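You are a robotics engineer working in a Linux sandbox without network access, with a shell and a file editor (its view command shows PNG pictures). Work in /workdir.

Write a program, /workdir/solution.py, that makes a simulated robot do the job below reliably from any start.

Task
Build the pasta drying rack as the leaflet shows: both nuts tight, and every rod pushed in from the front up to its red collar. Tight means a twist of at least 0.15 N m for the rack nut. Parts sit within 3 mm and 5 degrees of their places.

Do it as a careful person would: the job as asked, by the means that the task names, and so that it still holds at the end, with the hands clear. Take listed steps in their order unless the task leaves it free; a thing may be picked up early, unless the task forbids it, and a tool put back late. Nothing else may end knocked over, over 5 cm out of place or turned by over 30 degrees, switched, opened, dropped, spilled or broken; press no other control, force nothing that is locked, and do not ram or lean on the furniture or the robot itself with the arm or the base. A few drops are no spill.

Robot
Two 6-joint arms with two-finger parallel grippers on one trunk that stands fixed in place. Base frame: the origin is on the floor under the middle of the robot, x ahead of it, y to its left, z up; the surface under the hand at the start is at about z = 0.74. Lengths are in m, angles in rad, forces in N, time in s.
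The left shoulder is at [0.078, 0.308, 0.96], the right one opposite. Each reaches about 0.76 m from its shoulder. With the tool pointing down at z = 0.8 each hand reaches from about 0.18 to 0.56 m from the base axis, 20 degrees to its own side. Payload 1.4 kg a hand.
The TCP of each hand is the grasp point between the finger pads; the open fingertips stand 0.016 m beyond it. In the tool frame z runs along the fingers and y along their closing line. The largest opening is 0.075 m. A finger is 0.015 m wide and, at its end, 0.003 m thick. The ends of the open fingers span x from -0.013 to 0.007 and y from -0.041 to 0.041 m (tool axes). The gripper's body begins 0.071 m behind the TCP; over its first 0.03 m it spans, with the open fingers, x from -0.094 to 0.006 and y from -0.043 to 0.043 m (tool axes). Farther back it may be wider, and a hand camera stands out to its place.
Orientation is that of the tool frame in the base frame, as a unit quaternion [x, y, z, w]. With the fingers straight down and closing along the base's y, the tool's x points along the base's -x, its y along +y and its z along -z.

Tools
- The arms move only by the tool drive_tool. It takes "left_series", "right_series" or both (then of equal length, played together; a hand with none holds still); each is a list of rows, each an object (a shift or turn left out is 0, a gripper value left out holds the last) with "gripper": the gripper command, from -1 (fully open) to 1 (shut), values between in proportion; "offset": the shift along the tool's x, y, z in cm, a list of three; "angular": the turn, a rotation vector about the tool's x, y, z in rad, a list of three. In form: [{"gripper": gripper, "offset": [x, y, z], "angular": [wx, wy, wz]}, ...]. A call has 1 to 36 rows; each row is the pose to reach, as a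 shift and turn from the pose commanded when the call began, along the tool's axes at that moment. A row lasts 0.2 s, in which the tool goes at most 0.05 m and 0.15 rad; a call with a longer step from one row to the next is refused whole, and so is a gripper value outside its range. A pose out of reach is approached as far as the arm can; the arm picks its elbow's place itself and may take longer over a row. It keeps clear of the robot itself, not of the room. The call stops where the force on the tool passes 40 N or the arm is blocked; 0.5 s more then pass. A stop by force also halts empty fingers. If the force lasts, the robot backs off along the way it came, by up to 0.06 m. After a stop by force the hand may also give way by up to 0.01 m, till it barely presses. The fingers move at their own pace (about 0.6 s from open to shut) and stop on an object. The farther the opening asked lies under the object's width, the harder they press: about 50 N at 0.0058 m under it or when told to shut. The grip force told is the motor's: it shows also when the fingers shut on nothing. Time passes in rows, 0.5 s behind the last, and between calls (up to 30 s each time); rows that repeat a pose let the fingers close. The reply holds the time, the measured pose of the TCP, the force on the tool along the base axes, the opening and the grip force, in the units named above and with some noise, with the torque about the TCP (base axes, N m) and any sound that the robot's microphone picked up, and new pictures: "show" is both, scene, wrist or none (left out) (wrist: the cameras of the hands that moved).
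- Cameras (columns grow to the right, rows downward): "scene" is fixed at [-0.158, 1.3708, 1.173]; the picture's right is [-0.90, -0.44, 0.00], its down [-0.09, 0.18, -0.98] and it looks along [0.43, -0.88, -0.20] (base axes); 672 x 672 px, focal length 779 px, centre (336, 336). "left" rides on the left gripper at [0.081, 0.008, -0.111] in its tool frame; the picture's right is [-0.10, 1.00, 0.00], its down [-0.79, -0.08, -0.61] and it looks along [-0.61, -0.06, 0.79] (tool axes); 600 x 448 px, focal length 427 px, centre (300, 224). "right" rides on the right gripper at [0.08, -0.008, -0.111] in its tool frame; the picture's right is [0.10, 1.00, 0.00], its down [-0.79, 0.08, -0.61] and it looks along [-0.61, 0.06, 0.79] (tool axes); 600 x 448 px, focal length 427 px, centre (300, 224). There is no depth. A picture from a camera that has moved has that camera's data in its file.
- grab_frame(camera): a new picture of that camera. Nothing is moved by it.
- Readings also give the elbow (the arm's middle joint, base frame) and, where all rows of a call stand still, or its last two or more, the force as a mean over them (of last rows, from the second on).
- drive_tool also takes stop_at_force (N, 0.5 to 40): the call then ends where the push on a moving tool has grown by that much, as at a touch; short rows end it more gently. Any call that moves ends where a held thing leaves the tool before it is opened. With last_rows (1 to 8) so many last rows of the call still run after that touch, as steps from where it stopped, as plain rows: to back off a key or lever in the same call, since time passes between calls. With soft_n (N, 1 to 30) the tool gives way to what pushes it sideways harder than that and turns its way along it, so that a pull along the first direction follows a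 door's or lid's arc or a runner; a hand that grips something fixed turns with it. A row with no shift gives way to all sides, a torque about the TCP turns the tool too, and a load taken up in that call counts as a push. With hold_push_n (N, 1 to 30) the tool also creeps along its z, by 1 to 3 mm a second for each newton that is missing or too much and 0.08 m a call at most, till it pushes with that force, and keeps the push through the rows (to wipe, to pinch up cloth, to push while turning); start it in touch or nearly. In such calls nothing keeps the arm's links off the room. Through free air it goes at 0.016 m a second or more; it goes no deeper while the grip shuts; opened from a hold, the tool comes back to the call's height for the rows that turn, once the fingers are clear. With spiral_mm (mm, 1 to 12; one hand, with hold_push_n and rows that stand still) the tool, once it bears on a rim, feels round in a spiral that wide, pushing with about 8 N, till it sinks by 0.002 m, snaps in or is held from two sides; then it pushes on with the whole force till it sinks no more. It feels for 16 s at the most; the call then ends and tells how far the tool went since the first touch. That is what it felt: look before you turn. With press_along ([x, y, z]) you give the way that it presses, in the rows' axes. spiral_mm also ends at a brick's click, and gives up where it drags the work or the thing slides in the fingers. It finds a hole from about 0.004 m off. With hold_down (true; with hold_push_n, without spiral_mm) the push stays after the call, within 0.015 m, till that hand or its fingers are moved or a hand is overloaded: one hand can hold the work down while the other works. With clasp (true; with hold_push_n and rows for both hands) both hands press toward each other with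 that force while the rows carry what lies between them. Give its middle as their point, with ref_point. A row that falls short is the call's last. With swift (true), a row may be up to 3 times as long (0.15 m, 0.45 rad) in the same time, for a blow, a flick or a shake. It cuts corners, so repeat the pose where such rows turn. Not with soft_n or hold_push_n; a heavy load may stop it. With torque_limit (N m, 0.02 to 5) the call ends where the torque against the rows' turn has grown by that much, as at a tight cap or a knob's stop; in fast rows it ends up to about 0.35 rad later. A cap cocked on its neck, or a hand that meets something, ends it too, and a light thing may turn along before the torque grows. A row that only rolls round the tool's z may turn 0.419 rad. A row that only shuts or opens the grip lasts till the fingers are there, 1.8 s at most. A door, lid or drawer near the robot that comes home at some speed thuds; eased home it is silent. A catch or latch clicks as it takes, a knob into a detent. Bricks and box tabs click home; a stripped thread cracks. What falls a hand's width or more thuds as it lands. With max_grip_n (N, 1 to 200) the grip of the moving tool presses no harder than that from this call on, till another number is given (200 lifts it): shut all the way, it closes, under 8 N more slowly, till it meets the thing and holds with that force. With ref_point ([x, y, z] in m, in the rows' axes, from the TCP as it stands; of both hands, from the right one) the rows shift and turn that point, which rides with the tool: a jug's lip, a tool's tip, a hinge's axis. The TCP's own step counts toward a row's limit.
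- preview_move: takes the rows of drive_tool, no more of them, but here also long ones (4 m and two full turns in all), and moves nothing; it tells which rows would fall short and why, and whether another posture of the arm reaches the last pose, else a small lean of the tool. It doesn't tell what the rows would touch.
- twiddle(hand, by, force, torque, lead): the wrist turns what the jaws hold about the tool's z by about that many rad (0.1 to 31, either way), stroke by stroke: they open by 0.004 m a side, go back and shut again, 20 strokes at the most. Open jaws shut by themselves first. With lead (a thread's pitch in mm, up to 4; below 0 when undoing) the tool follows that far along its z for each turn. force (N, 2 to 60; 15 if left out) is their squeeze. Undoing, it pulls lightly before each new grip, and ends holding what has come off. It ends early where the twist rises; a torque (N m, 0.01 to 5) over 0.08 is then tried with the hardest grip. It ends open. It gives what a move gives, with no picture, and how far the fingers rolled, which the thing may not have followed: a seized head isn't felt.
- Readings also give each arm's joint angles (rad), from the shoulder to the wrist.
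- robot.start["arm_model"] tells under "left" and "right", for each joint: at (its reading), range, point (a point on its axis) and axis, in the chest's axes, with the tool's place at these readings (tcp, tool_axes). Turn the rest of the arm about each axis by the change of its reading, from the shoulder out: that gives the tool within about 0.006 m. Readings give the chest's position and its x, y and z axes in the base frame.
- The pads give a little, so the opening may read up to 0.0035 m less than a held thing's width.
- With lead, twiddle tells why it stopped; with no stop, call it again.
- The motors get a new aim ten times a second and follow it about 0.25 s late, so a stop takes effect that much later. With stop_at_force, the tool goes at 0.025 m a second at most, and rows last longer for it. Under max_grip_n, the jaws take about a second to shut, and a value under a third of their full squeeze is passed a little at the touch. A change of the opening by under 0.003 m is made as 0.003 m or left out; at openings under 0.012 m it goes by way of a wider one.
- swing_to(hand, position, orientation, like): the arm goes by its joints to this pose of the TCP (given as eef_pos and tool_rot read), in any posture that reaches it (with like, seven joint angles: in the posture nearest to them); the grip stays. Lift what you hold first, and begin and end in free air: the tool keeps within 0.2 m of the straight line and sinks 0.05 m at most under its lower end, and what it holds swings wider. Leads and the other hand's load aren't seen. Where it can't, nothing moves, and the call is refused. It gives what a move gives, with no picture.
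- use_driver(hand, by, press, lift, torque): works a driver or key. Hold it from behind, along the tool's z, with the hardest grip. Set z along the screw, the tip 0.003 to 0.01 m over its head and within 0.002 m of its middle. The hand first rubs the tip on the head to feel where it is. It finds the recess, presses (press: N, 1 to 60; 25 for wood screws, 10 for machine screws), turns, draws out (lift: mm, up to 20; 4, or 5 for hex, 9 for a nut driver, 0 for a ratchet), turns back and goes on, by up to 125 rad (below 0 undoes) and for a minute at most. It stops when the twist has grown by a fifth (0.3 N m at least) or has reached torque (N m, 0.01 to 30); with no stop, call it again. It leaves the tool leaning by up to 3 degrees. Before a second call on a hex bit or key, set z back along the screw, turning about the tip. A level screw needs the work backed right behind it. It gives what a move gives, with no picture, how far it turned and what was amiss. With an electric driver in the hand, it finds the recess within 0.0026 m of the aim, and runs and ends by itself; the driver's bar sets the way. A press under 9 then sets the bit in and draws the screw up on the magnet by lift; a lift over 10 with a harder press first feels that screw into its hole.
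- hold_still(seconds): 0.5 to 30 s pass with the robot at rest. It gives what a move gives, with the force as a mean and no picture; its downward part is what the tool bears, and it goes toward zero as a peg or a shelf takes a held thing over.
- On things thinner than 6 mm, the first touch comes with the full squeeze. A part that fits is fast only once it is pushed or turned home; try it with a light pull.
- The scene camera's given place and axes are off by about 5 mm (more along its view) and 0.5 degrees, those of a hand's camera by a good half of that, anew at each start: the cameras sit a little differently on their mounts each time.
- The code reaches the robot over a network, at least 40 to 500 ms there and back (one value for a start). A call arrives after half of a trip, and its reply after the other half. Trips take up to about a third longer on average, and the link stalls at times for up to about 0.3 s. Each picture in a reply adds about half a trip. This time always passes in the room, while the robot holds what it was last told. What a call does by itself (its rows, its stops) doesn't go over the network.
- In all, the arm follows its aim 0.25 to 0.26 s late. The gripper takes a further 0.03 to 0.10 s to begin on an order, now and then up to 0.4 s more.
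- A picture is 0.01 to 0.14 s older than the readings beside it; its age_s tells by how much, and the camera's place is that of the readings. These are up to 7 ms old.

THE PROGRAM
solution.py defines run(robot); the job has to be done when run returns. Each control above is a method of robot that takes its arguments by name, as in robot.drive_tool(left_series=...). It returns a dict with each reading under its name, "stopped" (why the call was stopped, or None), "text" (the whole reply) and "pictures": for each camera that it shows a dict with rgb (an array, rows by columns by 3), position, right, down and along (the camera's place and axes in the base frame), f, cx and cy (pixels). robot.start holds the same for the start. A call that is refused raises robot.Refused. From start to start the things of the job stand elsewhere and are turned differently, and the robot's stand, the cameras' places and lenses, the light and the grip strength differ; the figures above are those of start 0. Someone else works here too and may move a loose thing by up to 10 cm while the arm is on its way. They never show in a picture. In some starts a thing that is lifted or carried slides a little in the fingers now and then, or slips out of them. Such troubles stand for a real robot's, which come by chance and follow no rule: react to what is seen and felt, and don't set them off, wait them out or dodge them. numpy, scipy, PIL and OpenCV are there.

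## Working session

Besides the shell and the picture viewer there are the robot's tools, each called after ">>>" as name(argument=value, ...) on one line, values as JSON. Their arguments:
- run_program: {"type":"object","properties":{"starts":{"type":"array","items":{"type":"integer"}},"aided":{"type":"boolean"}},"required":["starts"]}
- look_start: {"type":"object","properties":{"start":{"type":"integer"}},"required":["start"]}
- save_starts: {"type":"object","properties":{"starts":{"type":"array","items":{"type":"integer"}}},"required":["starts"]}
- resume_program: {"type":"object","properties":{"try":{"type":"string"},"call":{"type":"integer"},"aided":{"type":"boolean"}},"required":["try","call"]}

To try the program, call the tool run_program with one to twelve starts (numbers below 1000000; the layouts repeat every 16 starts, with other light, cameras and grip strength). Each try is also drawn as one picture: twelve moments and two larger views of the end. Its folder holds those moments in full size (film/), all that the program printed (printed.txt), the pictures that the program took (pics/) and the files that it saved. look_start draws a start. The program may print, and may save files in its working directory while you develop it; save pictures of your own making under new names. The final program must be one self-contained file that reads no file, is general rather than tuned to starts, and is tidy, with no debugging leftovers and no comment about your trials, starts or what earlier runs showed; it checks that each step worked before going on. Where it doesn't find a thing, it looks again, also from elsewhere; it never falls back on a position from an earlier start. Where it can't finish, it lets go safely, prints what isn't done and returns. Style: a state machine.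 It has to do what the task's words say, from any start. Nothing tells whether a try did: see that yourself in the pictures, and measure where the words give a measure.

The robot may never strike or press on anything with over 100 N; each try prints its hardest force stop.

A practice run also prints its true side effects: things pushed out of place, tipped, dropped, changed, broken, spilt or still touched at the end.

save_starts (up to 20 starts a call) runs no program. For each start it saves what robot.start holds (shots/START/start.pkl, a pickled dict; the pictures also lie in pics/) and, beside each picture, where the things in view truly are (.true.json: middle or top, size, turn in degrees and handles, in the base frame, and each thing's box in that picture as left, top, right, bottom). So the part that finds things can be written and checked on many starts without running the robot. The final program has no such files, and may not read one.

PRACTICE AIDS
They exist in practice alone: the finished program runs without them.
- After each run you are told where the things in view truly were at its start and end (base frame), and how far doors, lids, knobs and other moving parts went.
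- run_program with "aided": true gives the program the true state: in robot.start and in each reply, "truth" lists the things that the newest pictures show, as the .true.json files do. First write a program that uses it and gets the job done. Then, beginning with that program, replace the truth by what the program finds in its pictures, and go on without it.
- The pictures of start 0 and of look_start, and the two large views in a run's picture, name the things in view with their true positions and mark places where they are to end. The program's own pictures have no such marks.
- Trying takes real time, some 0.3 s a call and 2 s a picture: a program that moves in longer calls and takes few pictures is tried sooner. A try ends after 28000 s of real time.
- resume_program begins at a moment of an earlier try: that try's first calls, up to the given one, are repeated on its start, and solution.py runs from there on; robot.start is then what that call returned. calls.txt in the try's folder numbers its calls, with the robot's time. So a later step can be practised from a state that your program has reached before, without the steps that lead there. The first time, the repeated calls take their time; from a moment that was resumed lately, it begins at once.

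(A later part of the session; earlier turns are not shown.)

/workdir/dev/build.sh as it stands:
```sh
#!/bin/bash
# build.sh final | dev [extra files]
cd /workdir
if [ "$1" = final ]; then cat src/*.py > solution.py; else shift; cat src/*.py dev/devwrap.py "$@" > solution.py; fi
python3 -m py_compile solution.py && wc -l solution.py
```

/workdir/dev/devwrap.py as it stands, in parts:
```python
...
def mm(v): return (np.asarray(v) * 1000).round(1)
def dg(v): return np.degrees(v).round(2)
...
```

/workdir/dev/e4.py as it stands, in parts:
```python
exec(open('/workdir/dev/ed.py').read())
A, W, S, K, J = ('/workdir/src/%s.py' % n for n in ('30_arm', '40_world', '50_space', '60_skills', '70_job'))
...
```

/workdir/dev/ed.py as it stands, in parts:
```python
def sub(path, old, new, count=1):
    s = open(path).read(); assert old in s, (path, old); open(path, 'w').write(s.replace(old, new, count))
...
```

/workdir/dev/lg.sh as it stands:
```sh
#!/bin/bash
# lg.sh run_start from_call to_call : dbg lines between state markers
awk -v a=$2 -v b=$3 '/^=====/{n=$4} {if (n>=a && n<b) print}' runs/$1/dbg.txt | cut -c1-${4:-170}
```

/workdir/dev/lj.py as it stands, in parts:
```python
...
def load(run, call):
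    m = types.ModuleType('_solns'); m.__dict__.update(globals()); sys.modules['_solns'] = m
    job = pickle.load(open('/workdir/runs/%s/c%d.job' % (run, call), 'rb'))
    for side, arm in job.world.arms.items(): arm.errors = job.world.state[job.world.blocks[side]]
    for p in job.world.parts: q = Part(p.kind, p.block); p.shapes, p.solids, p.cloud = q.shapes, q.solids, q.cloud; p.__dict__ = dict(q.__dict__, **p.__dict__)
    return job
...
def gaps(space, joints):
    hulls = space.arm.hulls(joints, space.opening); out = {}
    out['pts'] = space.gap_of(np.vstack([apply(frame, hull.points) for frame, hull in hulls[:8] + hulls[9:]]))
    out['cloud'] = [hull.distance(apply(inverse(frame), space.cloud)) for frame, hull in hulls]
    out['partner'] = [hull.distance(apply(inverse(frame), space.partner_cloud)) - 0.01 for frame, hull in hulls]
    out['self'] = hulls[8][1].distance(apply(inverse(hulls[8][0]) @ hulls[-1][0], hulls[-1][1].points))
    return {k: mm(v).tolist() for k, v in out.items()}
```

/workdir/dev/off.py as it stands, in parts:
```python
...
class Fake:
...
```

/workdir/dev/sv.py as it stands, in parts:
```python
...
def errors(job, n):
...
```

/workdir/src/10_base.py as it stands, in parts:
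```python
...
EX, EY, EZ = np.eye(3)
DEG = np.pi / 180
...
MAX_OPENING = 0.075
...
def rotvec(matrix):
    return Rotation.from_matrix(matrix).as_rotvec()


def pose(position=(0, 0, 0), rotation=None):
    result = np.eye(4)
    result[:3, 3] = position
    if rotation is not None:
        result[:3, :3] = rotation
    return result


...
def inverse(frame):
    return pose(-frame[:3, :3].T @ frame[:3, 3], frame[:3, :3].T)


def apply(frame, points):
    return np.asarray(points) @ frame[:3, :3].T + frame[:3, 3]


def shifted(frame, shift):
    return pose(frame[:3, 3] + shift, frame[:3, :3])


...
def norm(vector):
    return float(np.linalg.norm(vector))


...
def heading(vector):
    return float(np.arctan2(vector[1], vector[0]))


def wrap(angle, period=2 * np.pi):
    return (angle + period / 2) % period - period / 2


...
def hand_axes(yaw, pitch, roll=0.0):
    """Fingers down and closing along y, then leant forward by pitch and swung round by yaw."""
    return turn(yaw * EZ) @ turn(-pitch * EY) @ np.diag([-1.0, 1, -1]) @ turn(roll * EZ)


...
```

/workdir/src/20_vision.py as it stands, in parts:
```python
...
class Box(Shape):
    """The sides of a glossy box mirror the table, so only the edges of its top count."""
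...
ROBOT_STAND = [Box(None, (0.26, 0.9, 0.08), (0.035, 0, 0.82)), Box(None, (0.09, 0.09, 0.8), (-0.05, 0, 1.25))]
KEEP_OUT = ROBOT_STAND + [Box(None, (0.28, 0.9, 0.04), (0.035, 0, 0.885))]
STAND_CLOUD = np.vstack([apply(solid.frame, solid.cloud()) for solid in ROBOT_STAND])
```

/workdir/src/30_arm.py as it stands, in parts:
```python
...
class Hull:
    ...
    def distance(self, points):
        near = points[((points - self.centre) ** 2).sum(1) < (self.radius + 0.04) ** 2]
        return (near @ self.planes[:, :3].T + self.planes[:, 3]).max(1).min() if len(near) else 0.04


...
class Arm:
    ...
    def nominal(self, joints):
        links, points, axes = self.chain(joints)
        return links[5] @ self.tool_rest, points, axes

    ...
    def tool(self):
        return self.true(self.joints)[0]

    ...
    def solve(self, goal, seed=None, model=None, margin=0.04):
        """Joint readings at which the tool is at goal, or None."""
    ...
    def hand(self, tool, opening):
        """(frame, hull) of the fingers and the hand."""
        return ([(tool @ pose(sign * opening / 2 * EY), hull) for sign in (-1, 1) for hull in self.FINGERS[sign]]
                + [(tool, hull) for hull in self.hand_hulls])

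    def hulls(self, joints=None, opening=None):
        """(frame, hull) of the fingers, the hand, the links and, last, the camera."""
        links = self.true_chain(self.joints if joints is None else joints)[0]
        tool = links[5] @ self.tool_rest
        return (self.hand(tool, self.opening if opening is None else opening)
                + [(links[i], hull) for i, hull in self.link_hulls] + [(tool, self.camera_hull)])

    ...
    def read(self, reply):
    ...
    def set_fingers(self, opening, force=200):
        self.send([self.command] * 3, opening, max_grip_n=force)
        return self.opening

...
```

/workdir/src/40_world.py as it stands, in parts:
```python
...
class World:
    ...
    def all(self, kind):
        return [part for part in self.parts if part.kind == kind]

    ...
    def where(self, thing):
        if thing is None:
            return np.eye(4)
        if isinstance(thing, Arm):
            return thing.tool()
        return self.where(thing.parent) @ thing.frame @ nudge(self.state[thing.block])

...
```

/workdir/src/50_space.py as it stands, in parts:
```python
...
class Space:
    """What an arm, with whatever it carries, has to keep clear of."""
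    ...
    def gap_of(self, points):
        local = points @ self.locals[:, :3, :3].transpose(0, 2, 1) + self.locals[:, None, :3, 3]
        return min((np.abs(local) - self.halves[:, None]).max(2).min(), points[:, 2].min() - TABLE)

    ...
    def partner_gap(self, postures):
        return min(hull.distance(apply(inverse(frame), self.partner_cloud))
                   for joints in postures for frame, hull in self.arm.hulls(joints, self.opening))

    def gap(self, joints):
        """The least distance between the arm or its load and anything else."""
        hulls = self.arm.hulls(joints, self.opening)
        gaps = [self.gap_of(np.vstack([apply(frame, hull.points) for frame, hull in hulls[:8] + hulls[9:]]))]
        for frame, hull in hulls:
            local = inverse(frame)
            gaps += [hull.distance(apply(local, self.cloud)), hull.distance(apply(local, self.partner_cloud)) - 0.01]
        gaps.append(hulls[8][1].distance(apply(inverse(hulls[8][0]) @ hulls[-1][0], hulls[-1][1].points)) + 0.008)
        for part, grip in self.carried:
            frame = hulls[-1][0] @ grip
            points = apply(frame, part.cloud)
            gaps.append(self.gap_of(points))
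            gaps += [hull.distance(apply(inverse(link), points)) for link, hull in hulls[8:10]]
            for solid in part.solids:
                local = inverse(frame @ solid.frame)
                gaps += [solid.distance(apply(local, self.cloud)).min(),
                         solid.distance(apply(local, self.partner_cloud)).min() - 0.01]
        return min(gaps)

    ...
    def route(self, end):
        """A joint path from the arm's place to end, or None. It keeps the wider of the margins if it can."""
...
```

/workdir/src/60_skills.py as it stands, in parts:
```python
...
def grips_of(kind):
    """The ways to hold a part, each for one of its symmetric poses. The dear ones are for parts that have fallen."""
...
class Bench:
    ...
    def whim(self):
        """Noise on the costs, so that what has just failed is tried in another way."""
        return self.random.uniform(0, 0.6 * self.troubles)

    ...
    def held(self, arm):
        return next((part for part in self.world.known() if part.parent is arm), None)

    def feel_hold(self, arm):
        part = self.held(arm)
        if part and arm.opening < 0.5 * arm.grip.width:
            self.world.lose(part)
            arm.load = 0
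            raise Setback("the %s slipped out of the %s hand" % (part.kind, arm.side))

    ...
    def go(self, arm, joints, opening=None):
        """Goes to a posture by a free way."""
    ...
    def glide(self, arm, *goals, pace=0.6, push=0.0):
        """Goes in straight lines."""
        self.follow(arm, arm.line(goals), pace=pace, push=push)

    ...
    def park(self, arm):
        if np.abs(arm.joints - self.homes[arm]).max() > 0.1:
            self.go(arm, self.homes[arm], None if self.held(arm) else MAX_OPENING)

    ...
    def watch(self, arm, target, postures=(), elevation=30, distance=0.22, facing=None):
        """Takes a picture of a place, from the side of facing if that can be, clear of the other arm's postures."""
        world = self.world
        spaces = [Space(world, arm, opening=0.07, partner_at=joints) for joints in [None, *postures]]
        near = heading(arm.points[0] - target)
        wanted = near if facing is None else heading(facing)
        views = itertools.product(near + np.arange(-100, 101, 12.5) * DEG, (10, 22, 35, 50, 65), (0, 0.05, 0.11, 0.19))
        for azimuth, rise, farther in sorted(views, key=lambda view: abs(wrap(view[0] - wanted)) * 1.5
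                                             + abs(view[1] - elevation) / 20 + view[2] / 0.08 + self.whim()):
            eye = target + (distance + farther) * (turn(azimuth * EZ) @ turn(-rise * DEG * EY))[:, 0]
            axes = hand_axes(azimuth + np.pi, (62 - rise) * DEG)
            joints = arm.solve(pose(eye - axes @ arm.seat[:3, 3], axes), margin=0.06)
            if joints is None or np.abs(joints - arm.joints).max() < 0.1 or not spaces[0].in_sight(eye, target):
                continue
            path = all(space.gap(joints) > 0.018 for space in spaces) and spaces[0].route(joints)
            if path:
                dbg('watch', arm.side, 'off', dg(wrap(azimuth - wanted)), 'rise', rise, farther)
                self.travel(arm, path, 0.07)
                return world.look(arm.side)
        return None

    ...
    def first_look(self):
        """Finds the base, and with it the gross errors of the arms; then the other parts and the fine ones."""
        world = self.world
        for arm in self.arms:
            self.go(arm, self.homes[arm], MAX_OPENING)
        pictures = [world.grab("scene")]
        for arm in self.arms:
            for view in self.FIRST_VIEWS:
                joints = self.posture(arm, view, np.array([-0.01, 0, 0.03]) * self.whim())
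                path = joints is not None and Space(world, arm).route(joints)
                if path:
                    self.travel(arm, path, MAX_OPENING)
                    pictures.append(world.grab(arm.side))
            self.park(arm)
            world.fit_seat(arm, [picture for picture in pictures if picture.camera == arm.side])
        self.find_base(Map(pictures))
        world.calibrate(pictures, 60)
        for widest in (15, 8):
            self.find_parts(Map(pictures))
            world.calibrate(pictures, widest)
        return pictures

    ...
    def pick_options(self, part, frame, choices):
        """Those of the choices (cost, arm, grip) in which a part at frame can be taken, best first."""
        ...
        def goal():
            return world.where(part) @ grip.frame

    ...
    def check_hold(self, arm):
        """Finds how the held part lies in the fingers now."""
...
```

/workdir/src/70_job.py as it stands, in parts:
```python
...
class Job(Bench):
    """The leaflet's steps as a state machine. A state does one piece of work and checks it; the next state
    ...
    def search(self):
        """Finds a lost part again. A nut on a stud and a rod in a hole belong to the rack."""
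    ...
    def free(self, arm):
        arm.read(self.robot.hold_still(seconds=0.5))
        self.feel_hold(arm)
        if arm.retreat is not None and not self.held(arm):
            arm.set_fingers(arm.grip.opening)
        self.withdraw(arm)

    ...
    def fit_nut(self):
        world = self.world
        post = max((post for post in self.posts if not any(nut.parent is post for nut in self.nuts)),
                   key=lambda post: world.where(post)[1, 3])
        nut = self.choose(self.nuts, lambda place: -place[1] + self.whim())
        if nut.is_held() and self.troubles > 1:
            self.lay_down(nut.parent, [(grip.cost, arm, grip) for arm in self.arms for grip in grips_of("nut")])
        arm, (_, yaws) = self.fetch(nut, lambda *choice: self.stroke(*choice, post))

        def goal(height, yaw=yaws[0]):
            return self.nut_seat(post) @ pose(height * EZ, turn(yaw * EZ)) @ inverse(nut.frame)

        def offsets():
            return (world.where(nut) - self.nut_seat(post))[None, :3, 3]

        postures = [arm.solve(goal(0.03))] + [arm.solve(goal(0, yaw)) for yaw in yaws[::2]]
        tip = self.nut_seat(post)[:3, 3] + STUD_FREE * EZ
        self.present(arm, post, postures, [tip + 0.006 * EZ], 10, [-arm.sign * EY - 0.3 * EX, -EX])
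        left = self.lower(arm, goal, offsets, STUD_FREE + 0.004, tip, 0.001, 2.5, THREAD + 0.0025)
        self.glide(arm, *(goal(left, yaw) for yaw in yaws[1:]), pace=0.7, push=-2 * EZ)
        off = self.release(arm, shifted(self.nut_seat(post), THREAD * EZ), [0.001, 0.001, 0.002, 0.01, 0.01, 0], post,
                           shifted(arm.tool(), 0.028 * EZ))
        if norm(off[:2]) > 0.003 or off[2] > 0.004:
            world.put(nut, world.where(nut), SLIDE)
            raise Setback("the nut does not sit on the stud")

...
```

```bash
cd /workdir; cat > /tmp/b.py <<'E'
exec(open('/workdir/dev/lj.py').read())
job=load('027_start87',297) if os.path.exists('runs/027_start87/c297.job') else None
E
cat > /tmp/b.py <<'E'
exec(open('/workdir/dev/lj.py').read())
job=load('027_start87',297); w=job.world
L=pickle.load(open('runs/027_start87/log.pkl','rb'))
for c in (296,297,303,310):
    r=L[c][2]
    if 'left_joint angles' not in r: continue
    for a in job.arms: a.read(r)
    for a in job.arms:
        print(c,a.side,a.joints.round(2),mm(a.tool()[:3,3]),gaps(Space(w,a),a.joints)['partner'])
E
python3 /tmp/b.py; dev/lg.sh 027_start87 200 298 150 | grep -v -E "held|  pic" | tail -12; cat dev/devwrap.py | sed -n 48,70p
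```

```text
296 left [0.45 0.46 1.12 1.37 1.68 0.47] [ 406.8  124.9 1008.6] [30.0, 30.0, 30.0, 30.0, 30.0, 30.0, 30.0, 30.0, 36.0, 36.1, 30.0, 30.0, 30.0]
296 right [1.38 0.28 1.37 1.02 2.4  0.9 ] [ 227.6   88.3 1051.1] [30.0, 36.9, 52.4, 30.0, 30.6, 52.4, 65.4, 30.0, 30.0, 30.0, 30.0, 30.0, 30.0]
297 left [0.46 0.47 1.11 1.37 1.66 0.36] [ 408.   125.3 1009.4] [30.0, 30.0, 30.0, 30.0, 30.0, 30.0, 30.0, 30.0, 35.7, 35.9, 30.0, 30.0, 30.0]
297 right [1.38 0.28 1.37 1.02 2.4  0.9 ] [ 227.6   88.3 1051.2] [30.0, 47.7, 55.1, 30.0, 33.2, 55.1, 68.1, 30.0, 30.0, 30.0, 30.0, 30.0, 30.0]
303 left [0.45 0.53 0.99 1.45 1.68 0.45] [ 412.8  122.8 1015.9] [30.0, 30.0, 30.0, 30.0, 30.0, 30.0, 30.0, 30.0, 33.1, 30.8, 30.0, 30.0, 30.0]
303 right [1.38 0.28 1.37 1.02 2.4  0.9 ] [ 227.8   88.6 1051.5] [30.0, 36.9, 52.5, 30.0, 20.0, 33.7, 65.5, 30.0, 30.0, 30.0, 30.0, 30.0, 30.0]
310 left [ 0.49  0.14  2.53  0.31  1.45 -0.85] [270.4 203.4 786.5] [30.0, 30.0, 30.0, 30.0, 30.0, 30.0, 30.0, 30.0, 53.8, 25.8, 26.0, 30.0, 30.0]
310 right [1.37 0.28 1.36 1.02 2.4  0.9 ] [ 228.3   89.2 1051.5] [30.0, 30.0, 30.0, 17.8, 24.2, 20.6, 36.9, 30.0, 30.0, 30.0, 30.0, 36.4, 30.0]
doubts [1.3]
watch right off 12.86 rise 10 0.11
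line up nut 0.7
   feed left 16.8 force 0.0 [ 3.7 -1.4  3. ]
   feed left 14.1 force 0.0 [ 2.8 -1.4  1.5]
   feed left 11.5 force 0.0 [ 3.5 -1.6  3.4]
   feed left 7.3 force 0.0 [ 5.2 -3.4  4.2]
   feed left 7.2 force 0.0 [ 5.1 -3.2  5. ]
   feed left 6.3 force 2.5 [-1.8  0.2  4.6]
lowered nut [0. 0. 0.] left 5.8 1.6
!!!!! SETBACK NUT the left arm was stopped: a pose was out of reach call 297
===== RECOVER call 297 t 562.2
_run = globals().get('run')
def run(robot):
    r = Rec(robot); t0 = time.time()
    try: (globals().get('dev_main') or (resume_main if robot.start['clock'] > 1 else _run))(r)
    except Exception: dbg(traceback.format_exc()); print(traceback.format_exc()[-120:])
    finally:
        pickle.dump(_LOG, open('log.pkl', 'wb')); dbg('real s', round(time.time() - t0), 'calls', r.n)
```

```bash
cd /workdir; cat > dev/x13.py <<'E'

def dev_main(robot):
    job = Job(robot); w = job.world; rng = np.random.default_rng(int(robot.start['pictures']['scene']['rgb'].sum())); out = []
    for arm in job.arms: job.go(arm, job.homes[arm], MAX_OPENING)
    arm, other = job.arms
    for a in job.arms: a.errors[:] = 0; a.BACKLASH = np.zeros(6); a.set_fingers(0.045)
    def ask(F0, T):
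        origin = inverse(arm.nominal(arm.command)[0]); rows = []
        for F in (F0, T):
            s = origin @ F; rows.append({'offset': (100 * s[:3, 3]).tolist(), 'angular': rotvec(s[:3, :3]).tolist()})
        try: return robot.preview_move(left_series=rows)['text']
        except Exception as e: return 'ERR ' + str(e)
    job.go(arm, arm.solve(pose((0.33, 0.35, 1.02), hand_axes(0, 0.2))))
    job.go(other, other.solve(pose((0.3, -0.55, 1.02), hand_axes(-0.8, 0.2))))
    while len(out) < 800:
        p = rng.uniform((0.1, -0.25, 0.755), (0.32, 0.6, 1.08))
        T = pose(p, hand_axes(heading(p - arm.points[0]) + rng.uniform(-1.2, 1.2), rng.uniform(-20, 60) * DEG, rng.uniform(-1.8, 1.8)))
        j = arm.solve(T, None, arm.nominal)
        if j is None: continue
        hs = arm.hulls(j, 0.045)
        pts = np.vstack([apply(f, h.skin) for f, h in hs[:8] + hs[9:]])
        g = min(s.distance(apply(inverse(s.frame), pts)).min() for s in ROBOT_STAND)
        if g < -0.01 or (g > 0.06 and norm((p - arm.points[0])[:2]) > 0.15): continue
        out.append(('stand', j, other.command.copy(), T, g, ask(shifted(T, [0.06, 0, 0.06]), T)))
    for k in range(6):
        while True:
            T = pose(rng.uniform((0.22, -0.1, 1.03), (0.42, 0.1, 1.1)), hand_axes(rng.uniform(0, 1.5), rng.uniform(0, 70) * DEG, rng.uniform(-1, 1)))
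            j = other.solve(T)
            if j is not None and Space(w, other).gap(j) > 0.025: break
        job.go(other, j); space = Space(w, arm, opening=0.045); n = len(out)
        while len(out) < n + 130:
            p = rng.uniform((0.2, -0.15, 0.85), (0.5, 0.3, 1.15))
            T = pose(p, hand_axes(heading(p - arm.points[0]) + rng.uniform(-1.0, 1.0), rng.uniform(0, 80) * DEG, rng.uniform(-1.8, 1.8)))
            j = arm.solve(T, None, arm.nominal)
            if j is None: continue
            d = np.linalg.norm(np.vstack([apply(f, h.skin) for f, h in arm.hulls(j, 0.045)])[:, None] - space.partner_cloud, axis=2).min()
            if not 0.012 < d < 0.09: continue
            out.append(('arm', j, other.command.copy(), T, d, ask(shifted(T, [0, 0.08, 0]), T)))
    pickle.dump(out, open('prev.pkl', 'wb'))
E
dev/build.sh dev dev/x13.py
```

```text
2499 solution.py
```

>>> run_program(starts=[0])

```text
start 0: the program ran to its end; ended at 472 s after 1592 calls; force stops 0; side effects: none; picture: runs/028_start0/film.png
truly, at the start (base frame, m): rack base middle [0.381, -0.014, 0.754], turned 89.0 degrees; rack post middle [0.501, 0.163, 0.87], turned -69.0 degrees; rack post middle [0.567, -0.005, 0.87], turned -69.0 degrees; rack beam middle [0.259, 0.018, 0.752], turned -95.0 degrees; drying rod middle [0.492, 0.373, 0.759], turned -105.0 degrees; drying rod middle [0.483, 0.339, 0.759], turned -105.0 degrees; drying rod middle [0.475, 0.308, 0.759], turned -105.0 degrees; drying rod middle [0.466, 0.276, 0.759], turned -105.0 degrees; drying rod middle [0.433, -0.31, 0.759], turned -105.0 degrees; drying rod middle [0.425, -0.342, 0.759], turned -105.0 degrees; drying rod middle [0.416, -0.374, 0.759], turned -105.0 degrees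; drying rod middle [0.407, -0.406, 0.759], turned -105.0 degrees; drying rod middle [0.398, -0.439, 0.759], turned -105.0 degrees; rack nut middle [0.253, 0.316, 0.75], turned -93.0 degrees; rod cradle middle [0.479, 0.324, 0.75], turned -105.0 degrees; rod cradle middle [0.416, -0.374, 0.75], turned -105.0 degrees
truly, at the end (base frame, m): rack base middle [0.381, -0.014, 0.754], turned 89.0 degrees; rack post middle [0.501, 0.163, 0.87], turned -69.0 degrees; rack post middle [0.567, -0.005, 0.87], turned -69.0 degrees; rack beam middle [0.259, 0.018, 0.752], turned -95.0 degrees; drying rod middle [0.492, 0.373, 0.759], turned -105.0 degrees; drying rod middle [0.483, 0.339, 0.759], turned -105.0 degrees; drying rod middle [0.475, 0.308, 0.759], turned -105.0 degrees; drying rod middle [0.466, 0.276, 0.759], turned -105.0 degrees; drying rod middle [0.433, -0.31, 0.759], turned -105.0 degrees; drying rod middle [0.425, -0.342, 0.759], turned -105.0 degrees; drying rod middle [0.416, -0.374, 0.759], turned -105.0 degrees; drying rod middle [0.407, -0.406, 0.759], turned -105.0 degrees; drying rod middle [0.398, -0.439, 0.759], turned -105.0 degrees; rack nut middle [0.253, 0.316, 0.75], turned -93.0 degrees; rod cradle middle [0.479, 0.324, 0.75], turned -105.0 degrees; post rest middle [0.534, 0.079, 0.753], turned -69.0 degrees
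```

```bash
cd /workdir; cat > /tmp/c.py <<'E'
exec(open('/workdir/dev/lj.py').read())
import re,collections
D=pickle.load(open('runs/028_start0/prev.pkl','rb'))
job=Job(Fake(0)); arm,other=job.arms
for a in job.arms: a.errors[:]=0; a.BACKLASH=np.zeros(6)
def why(t):
    m=re.search(r'row 2: ([^;)]*)',t); return m.group(1) if m else ('r1' if 'row 1' in t and 'rows' not in t else t[:40])
if __name__=='__main__':
    print(collections.Counter((d[0],why(d[5])) for d in D))
    print([d[5][:330] for d in D if 'rows' in d[5] and 'row 2:' not in d[5]][:2])
E
python3 /tmp/c.py
```

```text
Counter({('arm', 'every row is in reach'): 712, ('stand', 'every row is in reach'): 602, ('stand', "the arm would meet the robot's body"): 114, ('stand', 'r1'): 83, ('arm', 'r1'): 62, ('arm', 'joint 4 at its end (1 is at the shoulder'): 4, ('arm', "the arm would meet the robot's body"): 2, ('stand', 'the arm would meet the other arm'): 1})
[]
```

```bash
cd /workdir; cat > /tmp/d.py <<'E'
__name__='x'; exec(open('/tmp/c.py').read())
print(collections.Counter(re.sub(r'[\d.]+','#',d[5])[:130] for d in D if why(d[5])=='r1').most_common(4))
S=[d for d in D if d[0]=='stand' and why(d[5]) in ('every row is in reach',"the arm would meet the robot's body")]
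bad=np.array(['body' in d[5] for d in S]); g=np.array([d[4] for d in S])
for lo in np.arange(-0.01,0.1,0.01):
    m=(g>=lo)&(g<lo+0.01); print(mm(lo),m.sum(),bad[m].sum(),end=' | ')
print()
# nearest hull and point
for d in [d for d in S if 'body' in d[5] and d[4]>0.015][:22]:
    hs=arm.hulls(d[1],0.045); best=min((ROBOT_STAND[0].distance(apply(inverse(ROBOT_STAND[0].frame),apply(f,h.skin))).min(),i) for i,(f,h) in enumerate(hs))
    print(mm(d[4]),best[1],mm(d[3][:3,3]),d[1].round(1),re.findall(r'short by ([\d.]+)',d[5])[-1])
E
python3 /tmp/d.py
```

```text
[('left hand would fall short: row # (row #: joint # at its end (# is at the shoulder); short by # m and # rad; another posture of th', 60), ('left hand would fall short: row #, # (row #: joint # at its end (# is at the shoulder); short by # m and # rad; another posture of', 29), ('left hand would fall short: row #, # (row #: the arm would meet the other arm; short by # m and # rad; another posture of the arm ', 17), ("left hand would fall short: row #, # (row #: the arm would meet the robot's body; short by # m and # rad; no clear posture reaches", 11)]
-10.0 99 49 | 0.0 90 11 | 10.0 84 5 | 20.0 92 8 | 30.0 105 18 | 40.0 117 11 | 50.0 96 6 | 60.0 3 2 | 70.0 6 3 | 80.0 4 1 | 90.0 5 0 | 
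51.4 0 [148.7 274.7 929.9] [ 0.3 -0.5  2.4  1.3  1.7  0.2] 0.017
38.1 3 [171.8 417.  928.2] [-1.7 -0.2  2.5  1.1  0.6 -0.3] 0.058
31.6 3 [203.3 237.5 894.6] [-0.4 -0.7  2.8  0.8  0.8 -0. ] 0.081
32.0 0 [115.5 269.6 908.7] [ 1.  -0.7  2.6  1.3  1.6 -0.6] 0.055
33.6 0 [107.7 223.7 916.8] [ 2.  -1.3  2.7  1.3  2.2  0.4] 0.064
54.7 8 [174.  420.9 937.1] [-1.1 -0.7  2.5  0.9  1.3 -0. ] 0.029
36.4 8 [143.4 367.  930.9] [-1.2 -0.9  2.5  1.3  1.5  1.3] 0.02
58.0 8 [144.7 364.6 934.9] [-1.1 -0.7  2.5  1.4  1.6  1.5] 0.013
38.0 0 [185.3 380.6 925.7] [ 0.3 -0.3  2.6  1.1  2.4  0.2] 0.037
17.1 12 [201.6 249.1 894.3] [-0.6 -0.5  2.7  0.9  0.6 -0.9] 0.049
28.3 3 [182.8 343.7 904.3] [-0.5 -0.9  2.6  0.9  1.4 -0.2] 0.069
76.9 8 [190.6 281.8 964.4] [ 1.  -0.2  2.3  1.5  2.4  0.7] 0.021
43.8 3 [222.6 307.  872.3] [ 0.2 -0.7  2.8  0.7  1.9  0.4] 0.069
28.5 0 [199.5 251.  876.4] [-0.3 -0.5  2.7  0.8  0.9 -0.5] 0.066
34.4 0 [195.2 205.  915.1] [ 1.4 -0.2  2.5  1.   2.4  0.2] 0.031
19.1 0 [133.8 475.6 894.6] [-1.1 -0.4  2.5  0.7  1.7 -0.1] 0.016
22.7 0 [103.2 264.4 902.2] [ 0.9 -0.9  2.6  1.3  1.8  0.9] 0.055
38.1 3 [135.2 324.  922.1] [-0.8 -0.7  2.5  1.3  1.2 -0.6] 0.047
66.7 8 [194.2 308.8 949.3] [-0.8 -0.6  2.5  1.2  0.9 -0.5] 0.043
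20.6 0 [128.8 414.4 910.1] [-0.  -0.2  2.6  1.1  2.4  0.4] 0.065
21.7 0 [168.8 344.8 908.8] [-0.  -1.4  2.8  1.2  1.6 -1.5] 0.044
38.1 0 [138.3 214.6 916.3] [ 0.9 -0.6  2.5  1.2  1.8  1.1] 0.004
```

```bash
cd /workdir; cat > /tmp/d.py <<'E'
__name__='x'; exec(open('/tmp/c.py').read())
S=[d for d in D if d[0]=='stand' and why(d[5]) in ('every row is in reach',"the arm would meet the robot's body")]
bad=np.array(['body' in d[5] for d in S]); g=np.array([d[4] for d in S])
P=[];selfg=[]
for d in S:
    hs=arm.hulls(d[1],0.045); P.append(np.vstack([apply(f,h.skin) for f,h in hs[:8]+hs[10:]]))
    selfg.append(hs[8][1].distance(apply(inverse(hs[8][0]),P[-1])))
selfg=np.array(selfg)
def boxgap(c,h): return np.array([(np.abs(np.c_[p[:,0],np.abs(p[:,1]),p[:,2]]-c)-h).max(1).min() for p in P])
print(arm.points[:2])
res=[]
for x1 in (0.11,0.12,0.13,0.14):
  for hy in (0.035,0.045,0.055,0.065):
    for top in (0.88,0.9,0.93,0.96,1.0):
        b=boxgap(np.array([x1-0.06,0.308,top-0.1]),np.array([0.06,hy,0.1]))
        for ms in (-0.005,0,0.005):
          for mself in (-0.02,-0.01,0,0.01):
            pred=(g<ms)|(b<0)|(selfg<mself)
            res.append((3*(bad&~pred).sum()+(pred&~bad).sum(),(bad&~pred).sum(),(pred&~bad).sum(),x1,hy,top,ms,mself))
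for r in sorted(res)[:5]: print([round(float(x),3) for x in r])
_,_,_,x1,hy,top,ms,mself=sorted(res)[0]
b=boxgap(np.array([x1-0.06,0.308,top-0.1]),np.array([0.06,hy,0.1]))
for i in np.where(bad&~((g<ms)|(b<0)|(selfg<mself)))[0]: print(mm([g[i],b[i],selfg[i]]),mm(S[i][3][:3,3]),re.findall(r'short by ([\d.]+)',S[i][5])[-1],end=' || ')
print()
A=[d for d in D if d[0]=='arm']; hit=np.array(['row 2: the arm would meet the other' in d[5] or ('other arm' in d[5] and ', 2' in d[5]) for d in A]); dd=np.array([d[4] for d in A])
for lo in np.arange(0.01,0.09,0.01):
    m=(dd>=lo)&(dd<lo+0.01); print(mm(lo),m.sum(),hit[m].sum(),end=' | ')
E
python3 /tmp/d.py
```

```text
[[0.0599 0.3    0.9191]
 [0.0783 0.3078 0.96  ]]
[51.0, 7.0, 30.0, 0.12, 0.045, 0.88, -0.005, 0.0]
[52.0, 7.0, 31.0, 0.12, 0.045, 0.9, -0.005, 0.0]
[52.0, 7.0, 31.0, 0.12, 0.055, 0.88, -0.005, 0.0]
[52.0, 7.0, 31.0, 0.12, 0.065, 0.88, -0.005, 0.0]
[52.0, 7.0, 31.0, 0.13, 0.045, 0.88, -0.005, 0.0]
[-3.8 24.4 31. ] [200.  342.6 827.6] 0.008 || [-1.8 56.  23.5] [189.4 181.6 868.2] 0.004 || [ -2.9  82.6 125.5] [195.4 142.9 845.9] 0.008 || [ -4.6 110.4 129. ] [102.1  55.3 878.5] 0.004 || [-2.4 24.5 25.8] [148.6 402.5 870.2] 0.008 || [ -5.  111.   77.2] [108.   71.1 873.1] 0.009 || [-3.7 41.3 53.4] [191.3 353.2 863.1] 0.004 || 
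10.0 105 4 | 20.0 118 7 | 30.0 103 4 | 40.0 107 4 | 50.0 79 0 | 60.0 108 0 | 70.0 86 0 | 80.0 74 0 | 
```

```bash
cd /workdir; cat > /tmp/d.py <<'E'
__name__='x'; exec(open('/tmp/c.py').read())
A=[d for d in D if d[0]=='arm']
st=collections.defaultdict(list)
for d in A:
    hit='other arm' in d[5]
    if why(d[5])=='r1' and not hit: continue
    h1,h2=arm.hulls(d[1],0.045),other.hulls(d[2],0.045)
    best=min((min(b.distance(apply(inverse(g)@f,a.skin)),a.distance(apply(inverse(f)@g,b.skin))),i,k) for i,(f,a) in enumerate(h1) for k,(g,b) in enumerate(h2))
    if hit and re.search(r'row (1, )?2 ',d[5]): print(mm(best[0]),best[1:],re.findall(r'short by ([\d.]+)',d[5]),end=' || ')
    elif not hit: st[best[1:]].append(best[0])
print(); print({k:(len(v),float(mm(min(v)))) for k,v in st.items() if len(v)>8})
E
python3 /tmp/d.py
```

```text
24.7 (9, 9) ['0.202'] || 22.8 (9, 4) ['0.234'] || 31.1 (10, 4) ['0.158'] || 36.0 (10, 4) ['0.108'] || 21.0 (4, 12) ['0.188'] || 28.4 (9, 4) ['0.219'] || 26.5 (11, 12) ['0.101'] || 14.5 (10, 4) ['0.088'] || 26.3 (10, 4) ['0.147'] || 9.8 (10, 4) ['0.116'] || 22.7 (11, 12) ['0.192'] || 37.4 (11, 4) ['0.159'] || 24.2 (10, 12) ['0.207'] || 38.9 (10, 4) ['0.158'] || 17.3 (9, 4) ['0.16'] || 21.9 (9, 12) ['0.213'] || 7.2 (11, 8) ['0.194'] || 15.4 (10, 12) ['0.148'] || 37.3 (9, 4) ['0.118'] || 
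{(0, 3): (11, 19.2), (0, 0): (326, 21.5), (1, 4): (21, 6.3), (11, 4): (33, 4.3), (11, 3): (20, 8.7), (12, 3): (17, 5.8), (12, 0): (13, 13.8), (1, 3): (18, 5.6), (11, 5): (12, 9.5), (12, 4): (12, 5.5), (9, 3): (17, 5.8)}
```

```bash
cd /workdir; cat > /tmp/b.py <<'E'
exec(open('/workdir/dev/lj.py').read())
job=load('027_start87',297); w=job.world
L=pickle.load(open('runs/027_start87/log.pkl','rb'))
def g():
    h1,h2=job.arms[0].hulls(),job.arms[1].hulls()
    b=min((min(b.distance(apply(inverse(g)@f,a.skin)),a.distance(apply(inverse(f)@g,b.skin))),i,k) for i,(f,a) in enumerate(h1) for k,(g,b) in enumerate(h2)); return mm(b[0]),b[1:]
print([mm(a.errors[:11]) for a in job.arms])
for c in (297,303,310):
    r=L[c][2]
    for a in job.arms: a.read(r)
    s=w.state.copy(); t=g(); w.state[:]=0; print(c,'true',t,'nominal',g(),[a.opening for a in job.arms]); w.state[:]=s
E
python3 /tmp/b.py
```

```text
[array([  5.6,   0.6,  -2.1,  -0.9,  -9.7,   1.7,  -5. ,  -3.2,  24.2, -17.9,  42.4]), array([ -8.9,  -6.3,   0.7,  -1.5, -12.6, -11.3,  -5.1,   5.4, -36.1, -21. ,  30.4])]
297 true (np.float64(40.0), (0, 0)) nominal (np.float64(28.4), (9, 11)) [0.0264, 0.0698]
303 true (np.float64(29.7), (8, 4)) nominal (np.float64(27.3), (9, 11)) [0.0264, 0.0698]
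310 true (np.float64(27.8), (10, 3)) nominal (np.float64(28.0), (9, 4)) [0.0266, 0.0698]
```

```bash
cd /workdir; python3 - <<'E'
exec(open('dev/ed.py').read())
sub('src/20_vision.py','''KEEP_OUT = ROBOT_STAND + [Box(None, (0.28, 0.9, 0.04), (0.035, 0, 0.885))]''','''KEEP_OUT = ROBOT_STAND + [Box(None, (0.12, 0.1, 0.06), (0.06, side * 0.308, 0.88)) for side in (-1, 1)]''')
sub('src/50_space.py','''        gaps = [self.gap_of(np.vstack([apply(frame, hull.points) for frame, hull in hulls[:8] + hulls[9:]]))]
''','''        hand = np.vstack([apply(frame, hull.skin) for frame, hull in hulls[:8] + hulls[-1:]])
        gaps = [self.gap_of(np.vstack([apply(frame, hull.points) for frame, hull in hulls[:8] + hulls[9:]])),
                hulls[8][1].distance(apply(inverse(hulls[8][0]), hand)) + 0.004]
        if hand[:, 0].min() < 0.21:
            as_read = apply(self.arm.nominal(joints)[0] @ inverse(hulls[-1][0]), hand)
            gaps += [solid.distance(apply(inverse(solid.frame), as_read)).min() for solid in ROBOT_STAND]
''')
sub('src/50_space.py','''        gaps.append(hulls[8][1].distance(apply(inverse(hulls[8][0]) @ hulls[-1][0], hulls[-1][1].points)) + 0.008)
''','')
sub('src/50_space.py','''        """The least distance between the arm or its load and anything else."""''','''        """The least distance between the arm or its load and anything else. The robot keeps clear of its
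        stand by its readings, so the hand has to be clear of it by these as well."""''')
sub('src/60_skills.py','''        for azimuth, rise, farther in sorted(views, key=lambda view: abs(wrap(view[0] - wanted)) * 1.5
                                             + abs(view[1] - elevation) / 20 + view[2] / 0.08 + self.whim()):
''','''        views = sorted(views, key=lambda view: abs(wrap(view[0] - wanted)) * 1.5 + abs(view[1] - elevation) / 20
                       + view[2] / 0.08 + self.whim())
        for apart, (azimuth, rise, farther) in itertools.product((0.039, 0.028), views):
''')
sub('src/60_skills.py','''            path = all(space.gap(joints) > 0.018 for space in spaces) and spaces[0].route(joints)''','''            is_free = all(space.gap(joints) > 0.018 and space.partner_gap([joints]) > apart for space in spaces)
            path = is_free and spaces[0].route(joints)''')
sub('src/70_job.py','''        for arm in self.arms:
            self.free(arm)
            if self.held(arm):
                self.check_hold(arm)
''','''        for arm in sorted(self.arms, key=self.is_idle, reverse=True):
            self.free(arm)
            if self.held(arm):
                self.check_hold(arm)
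            else:
                with contextlib.suppress(Setback):
                    self.park(arm)
''')
sub('src/70_job.py','''        self.glide(arm, *(goal(left, yaw) for yaw in yaws[1:]), pace=0.7, push=-2 * EZ)
''','''        with contextlib.suppress(Setback):
            self.glide(arm, *(goal(left, yaw) for yaw in yaws[1:]), pace=0.7, push=-2 * EZ)
        self.feel_hold(arm)
''')
E
cat > /tmp/b.py <<'E'
exec(open('/workdir/dev/lj.py').read())
import re
for run in ('027_start76','027_start81'):
    calls=sorted(int(re.findall(r'c(\d+)\.job',f)[0]) for f in glob.glob('runs/%s/c*.job'%run))
    job=load(run,calls[-1]); w=job.world; job.troubles=0
    for nut in job.nuts:
        if not nut.placed: print([(round(o[0],2),o[1].side,dg(np.arccos(-o[2].frame[2,2]))) for o in job.pick_options(nut,w.where(nut),[(g.cost,a,g) for a in job.arms for g in grips_of('nut')])])
E
python3 /tmp/b.py; awk '/===== POST/{n++} n==2' runs/027_start78/dbg.txt | grep -v -E "feed left|  pic|doubts" | awk '/SETBACK/{print; exit} {print}' | cut -c1-150 | sed 's/ true \[.*\] \(-\?[0-9.]* [0-9]*\) inhand/ \1 inhand/' | head -40
```

```text
[(0.73, 'right', np.float64(0.0)), (0.73, 'right', np.float64(0.0)), (0.73, 'right', np.float64(0.0)), (0.73, 'right', np.float64(0.0)), (1.75, 'left', np.float64(0.0)), (2.0, 'left', np.float64(0.0))]
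[(0.73, 'left', np.float64(0.0)), (0.73, 'left', np.float64(0.0)), (0.73, 'left', np.float64(0.0)), (0.73, 'left', np.float64(0.0)), (0.73, 'left', np.float64(0.0))]
[(0.73, 'left', np.float64(0.0)), (0.73, 'right', np.float64(0.0)), (0.73, 'right', np.float64(0.0)), (0.73, 'right', np.float64(0.0)), (0.73, 'right', np.float64(0.0)), (0.73, 'right', np.float64(0.0)), (1.39, 'left', np.float64(0.0))]
===== POST call 94 t 201.8
pick post right cost 0.60 [  0.   0. 160.] 62.0
confirm post (33, 33, 33)
confirm post (35, 35, 35)
grasp post right width 25.4 miss [ 3.7 -3.2 -0.6]
      held post est-true [-1.4 -2.2  1.3] -96.0 1 inhand [136.4   1.7  75. ] [-0.41 -0.21  0.6 ]
      held post est-true [-1.1 -0.8  0.7] -92.0 0 inhand [136.2   1.7  75.3] [-0.45 -0.33  0.62]
      held post est-true [-1.1 -0.7  0.7] -92.0 0 inhand [136.2   1.8  75.3] [-0.4  -0.35  0.67]
watch left off -0.65 rise 10 0.05
      held post est-true [-0.8 -1.7  2. ] -92.0 0 inhand [136.4   1.8  75. ] [-0.57 -0.25  0.59]
watch left off -44.75 rise 10 0.05
      held post est-true [-1.1 -2.1  1.7] -92.0 0 inhand [136.4   1.4  75.2] [-0.33 -0.33  0.58]
watch left off 17.61 rise 10 0
      held post est-true [-0.4 -2.3  1.7] -92.0 0 inhand [136.3   1.1  75.4] [ 0.05 -0.34  0.71]
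      held post est-true [-1.1 -2.1  0.9] -91.0 0 inhand [136.3   1.1  75.2] [ 0.02 -0.32  0.7 ]
line up post 0.8
lowered post [0. 0. 0.] left 15.4 3.0
      held post est-true [-1.2 -2.  -2.3] -91.0 0 inhand [135.3   0.7  77. ] [ 0.13 -0.82  0.63]
      held post est-true [ 0.3 -1.5  1.7] -91.0 1 inhand [135.2   0.5  76.9] [ 0.15 -0.81  0.59]
line up post 0.6
lowered post [0. 0. 0.] left 16.1 2.1
      held post est-true [-1.  -1.5 -1.9] -91.0 1 inhand [135.7   0.7  76.2] [ 0.14 -0.45  0.69]
      held post est-true [ 0.7 -1.8  1.9] -91.0 1 inhand [135.8   0.7  76.3] [ 0.14 -0.44  0.68]
line up post 2.8
      held post est-true [-0.  -1.5  1.5] -91.0 1 inhand [135.7   0.7  76.2] [ 0.15 -0.45  0.67]
line up post 1.9
      held post est-true [-0.8 -1.2  0.7] -91.0 1 inhand [136.3   0.9  75. ] [ 0.04 -0.21  0.65]
line up post 2.8
      held post est-true [-0.9 -1.4  0.9] -91.0 0 inhand [136.5   0.8  74.7] [ 0.05 -0.1   0.61]
line up post 2.5
lowered post [1.8 0.  0. ] left 14.9 2.4
      held post est-true [-1.2 -1.6 -1.9] -91.0 0 inhand [135.7   0.3  76.1] [ 0.17 -0.44  0.57]
      held post est-true [ 0.1 -1.8  1.5] -91.0 1 inhand [135.7  -0.   76. ] [ 0.21 -0.42  0.47]
line up post 2.9
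      held post est-true [ 0.6 -1.6  0.8] -91.0 1 inhand [135.6   0.   76. ] [ 0.21 -0.42  0.48]
line up post 1.3
      held post est-true [-0.1 -1.9  1.4] -91.0 1 inhand [135.6  -0.1  76. ] [ 0.22 -0.41  0.44]
line up post 0.7
lowered post [-1.8 -0.  -0. ] left 15.9 2.8
      held post est-true [-1.4 -2.  -2. ] -91.0 1 inhand [136.1   0.1  75. ] [ 0.22 -0.02  0.53]
```

```bash
cd /workdir; for r in 78 79 82 75; do echo "-- $r"; awk '/===== POST/{s=""} /line up|lowered|  pic|held/{s=s"\n"$0} /SETBACK POST/{print s; exit}' runs/027_start$r/dbg.txt | awk '/  pic/{p=$2" "$3" "$4; for(i=5;i<=NF;i++) if($i~/^(base|post):/) p=p" "$i} /held/{sub(/.*est-true /,""); sub(/true.*inhand/,""); h=$0} /line up|lowered/{print p,h,"|",$0}' | awk 'NR<=2 || /lowered/' | cut -c1-190; done
```

```text
-- 78
24 c123 left base:48/53/53 post:22/22/34 [-1.1 -2.1  0.9]  [136.3   1.1  75.2] [ 0.02 -0.32  0.7 ] | line up post 0.8
24 c123 left base:48/53/53 post:22/22/34 [-1.1 -2.1  0.9]  [136.3   1.1  75.2] [ 0.02 -0.32  0.7 ] | lowered post [0. 0. 0.] left 15.4 3.0
26 c134 left base:48/53/53 post:0/1/34 [ 0.3 -1.5  1.7]  [135.2   0.5  76.9] [ 0.15 -0.81  0.59] | lowered post [0. 0. 0.] left 16.1 2.1
31 c173 left base:48/52/52 post:19/20/33 [-0.9 -1.4  0.9]  [136.5   0.8  74.7] [ 0.05 -0.1   0.61] | lowered post [1.8 0.  0. ] left 14.9 2.4
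35 c199 left base:48/52/52 post:1/1/33 [-0.1 -1.9  1.4]  [135.6  -0.1  76. ] [ 0.22 -0.41  0.44] | lowered post [-1.8 -0.  -0. ] left 15.9 2.8
38 c219 left base:49/52/52 post:0/0/33 [-0.3 -2.1  1.9]  [136.2  -0.3  74.9] [0.27 0.01 0.42] | lowered post [0.  1.8 0. ] left 16.0 2.0
40 c234 left base:46/50/51 post:0/0/33 [-0.7 -2.4  1.3]  [136.7  -0.4  74.4] [0.32 0.24 0.41] | lowered post [-0.  -1.8 -0. ] left -0.9 5.5
-- 79
9 c65 right base:49/53/53 post:24/24/33 [-0.4  1.8  1.4]  [118.5  -0.2 109.3] [-0.14  0.45 -0.28] | line up post 1.3
10 c69 right base:49/53/53 post:20/24/33 [-0.2  1.   1.3]  [118.3  -0.1 109.4] [-0.18  0.38 -0.27] | line up post 0.6
10 c69 right base:49/53/53 post:20/24/33 [-0.2  1.   1.3]  [118.3  -0.1 109.4] [-0.18  0.38 -0.27] | lowered post [0. 0. 0.] left -1.2 5.5
12 c84 right base:49/53/53 post:5/9/33 [0.6 1.3 1.6]  [115.6   0.7 112.2] [-0.37 -0.89 -0.11] | lowered post [0. 0. 0.] left -0.7 5.5
14 c96 right base:48/53/53 post:7/7/33 [1.5 1.3 1.2]  [113.2   1.1 115.1] [-0.5  -2.08 -0.04] | lowered post [1.8 0.  0. ] left 15.0 1.9
17 c117 right base:50/53/53 post:6/6/33 [1.9 0.9 1.5]  [113.    1.2 115. ] [-0.54 -2.05 -0.08] | lowered post [-1.8 -0.  -0. ] left 16.1 0.8
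19 c131 right base:47/53/53 post:4/7/33 [1.4 1.1 1. ]  [114.9   1.1 113.4] [-0.61 -1.25 -0.2 ] | lowered post [0.  1.8 0. ] left -1.4 4.5
21 c142 right base:50/52/52 post:6/7/33 [1.6 1.6 1.3]  [112.6   1.7 115.3] [-0.81 -2.24 -0.12] | lowered post [-0.  -1.8 -0. ] left 16.1 0.6
-- 82
22 c102 left base:26/31/32 post:51/58/69 [-1.5 -2.9 -0.3]  [122.3  -0.3 110.1] [0.26 0.28 0.16] | line up post 0.5
22 c102 left base:26/31/32 post:51/58/69 [-1.5 -2.9 -0.3]  [122.3  -0.3 110.1] [0.26 0.28 0.16] | lowered post [0. 0. 0.] left 13.6 2.3
25 c120 left base:24/31/32 post:24/29/69 [1.6 2.  4.8]  [113.1  -3.9 111.4] [ 0.07 -1.29  0.14] | lowered post [0. 0. 0.] left 19.1 1.6
27 c134 left base:25/31/32 post:32/37/68 [0.4 1.7 5.3]  [113.8  -3.5 109.9] [ 0.17 -0.79  0.28] | lowered post [1.8 0.  0. ] left 19.5 2.5
29 c145 left base:23/32/33 post:29/33/68 [-0.7  2.1  5.3]  [113.7  -3.9 109.8] [ 0.46 -0.68 -0.01] | lowered post [-1.8 -0.  -0. ] left 19.4 2.4
31 c155 left base:21/30/32 post:19/27/67 [0.2 2.2 5.9]  [113.5  -4.5 109.5] [ 0.64 -0.59 -0.24] | lowered post [0.  1.8 0. ] left 20.1 2.0
33 c168 left base:22/30/32 post:31/34/67 [-0.8  1.7  5.3]  [113.7  -3.8 109.9] [ 0.73 -0.65 -0.07] | lowered post [-0.  -1.8 -0. ] left 19.2 3.7
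-- 75
22 c103 left base:47/52/53 post:27/29/43 [ 1.  -0.6  0.9]  [140.4   0.9  74.1] [-0.    0.11  0.12] | line up post 0.7
22 c103 left base:47/52/53 post:27/29/43 [ 1.  -0.6  0.9]  [140.4   0.9  74.1] [-0.    0.11  0.12] | lowered post [0. 0. 0.] left 14.3 2.3
```

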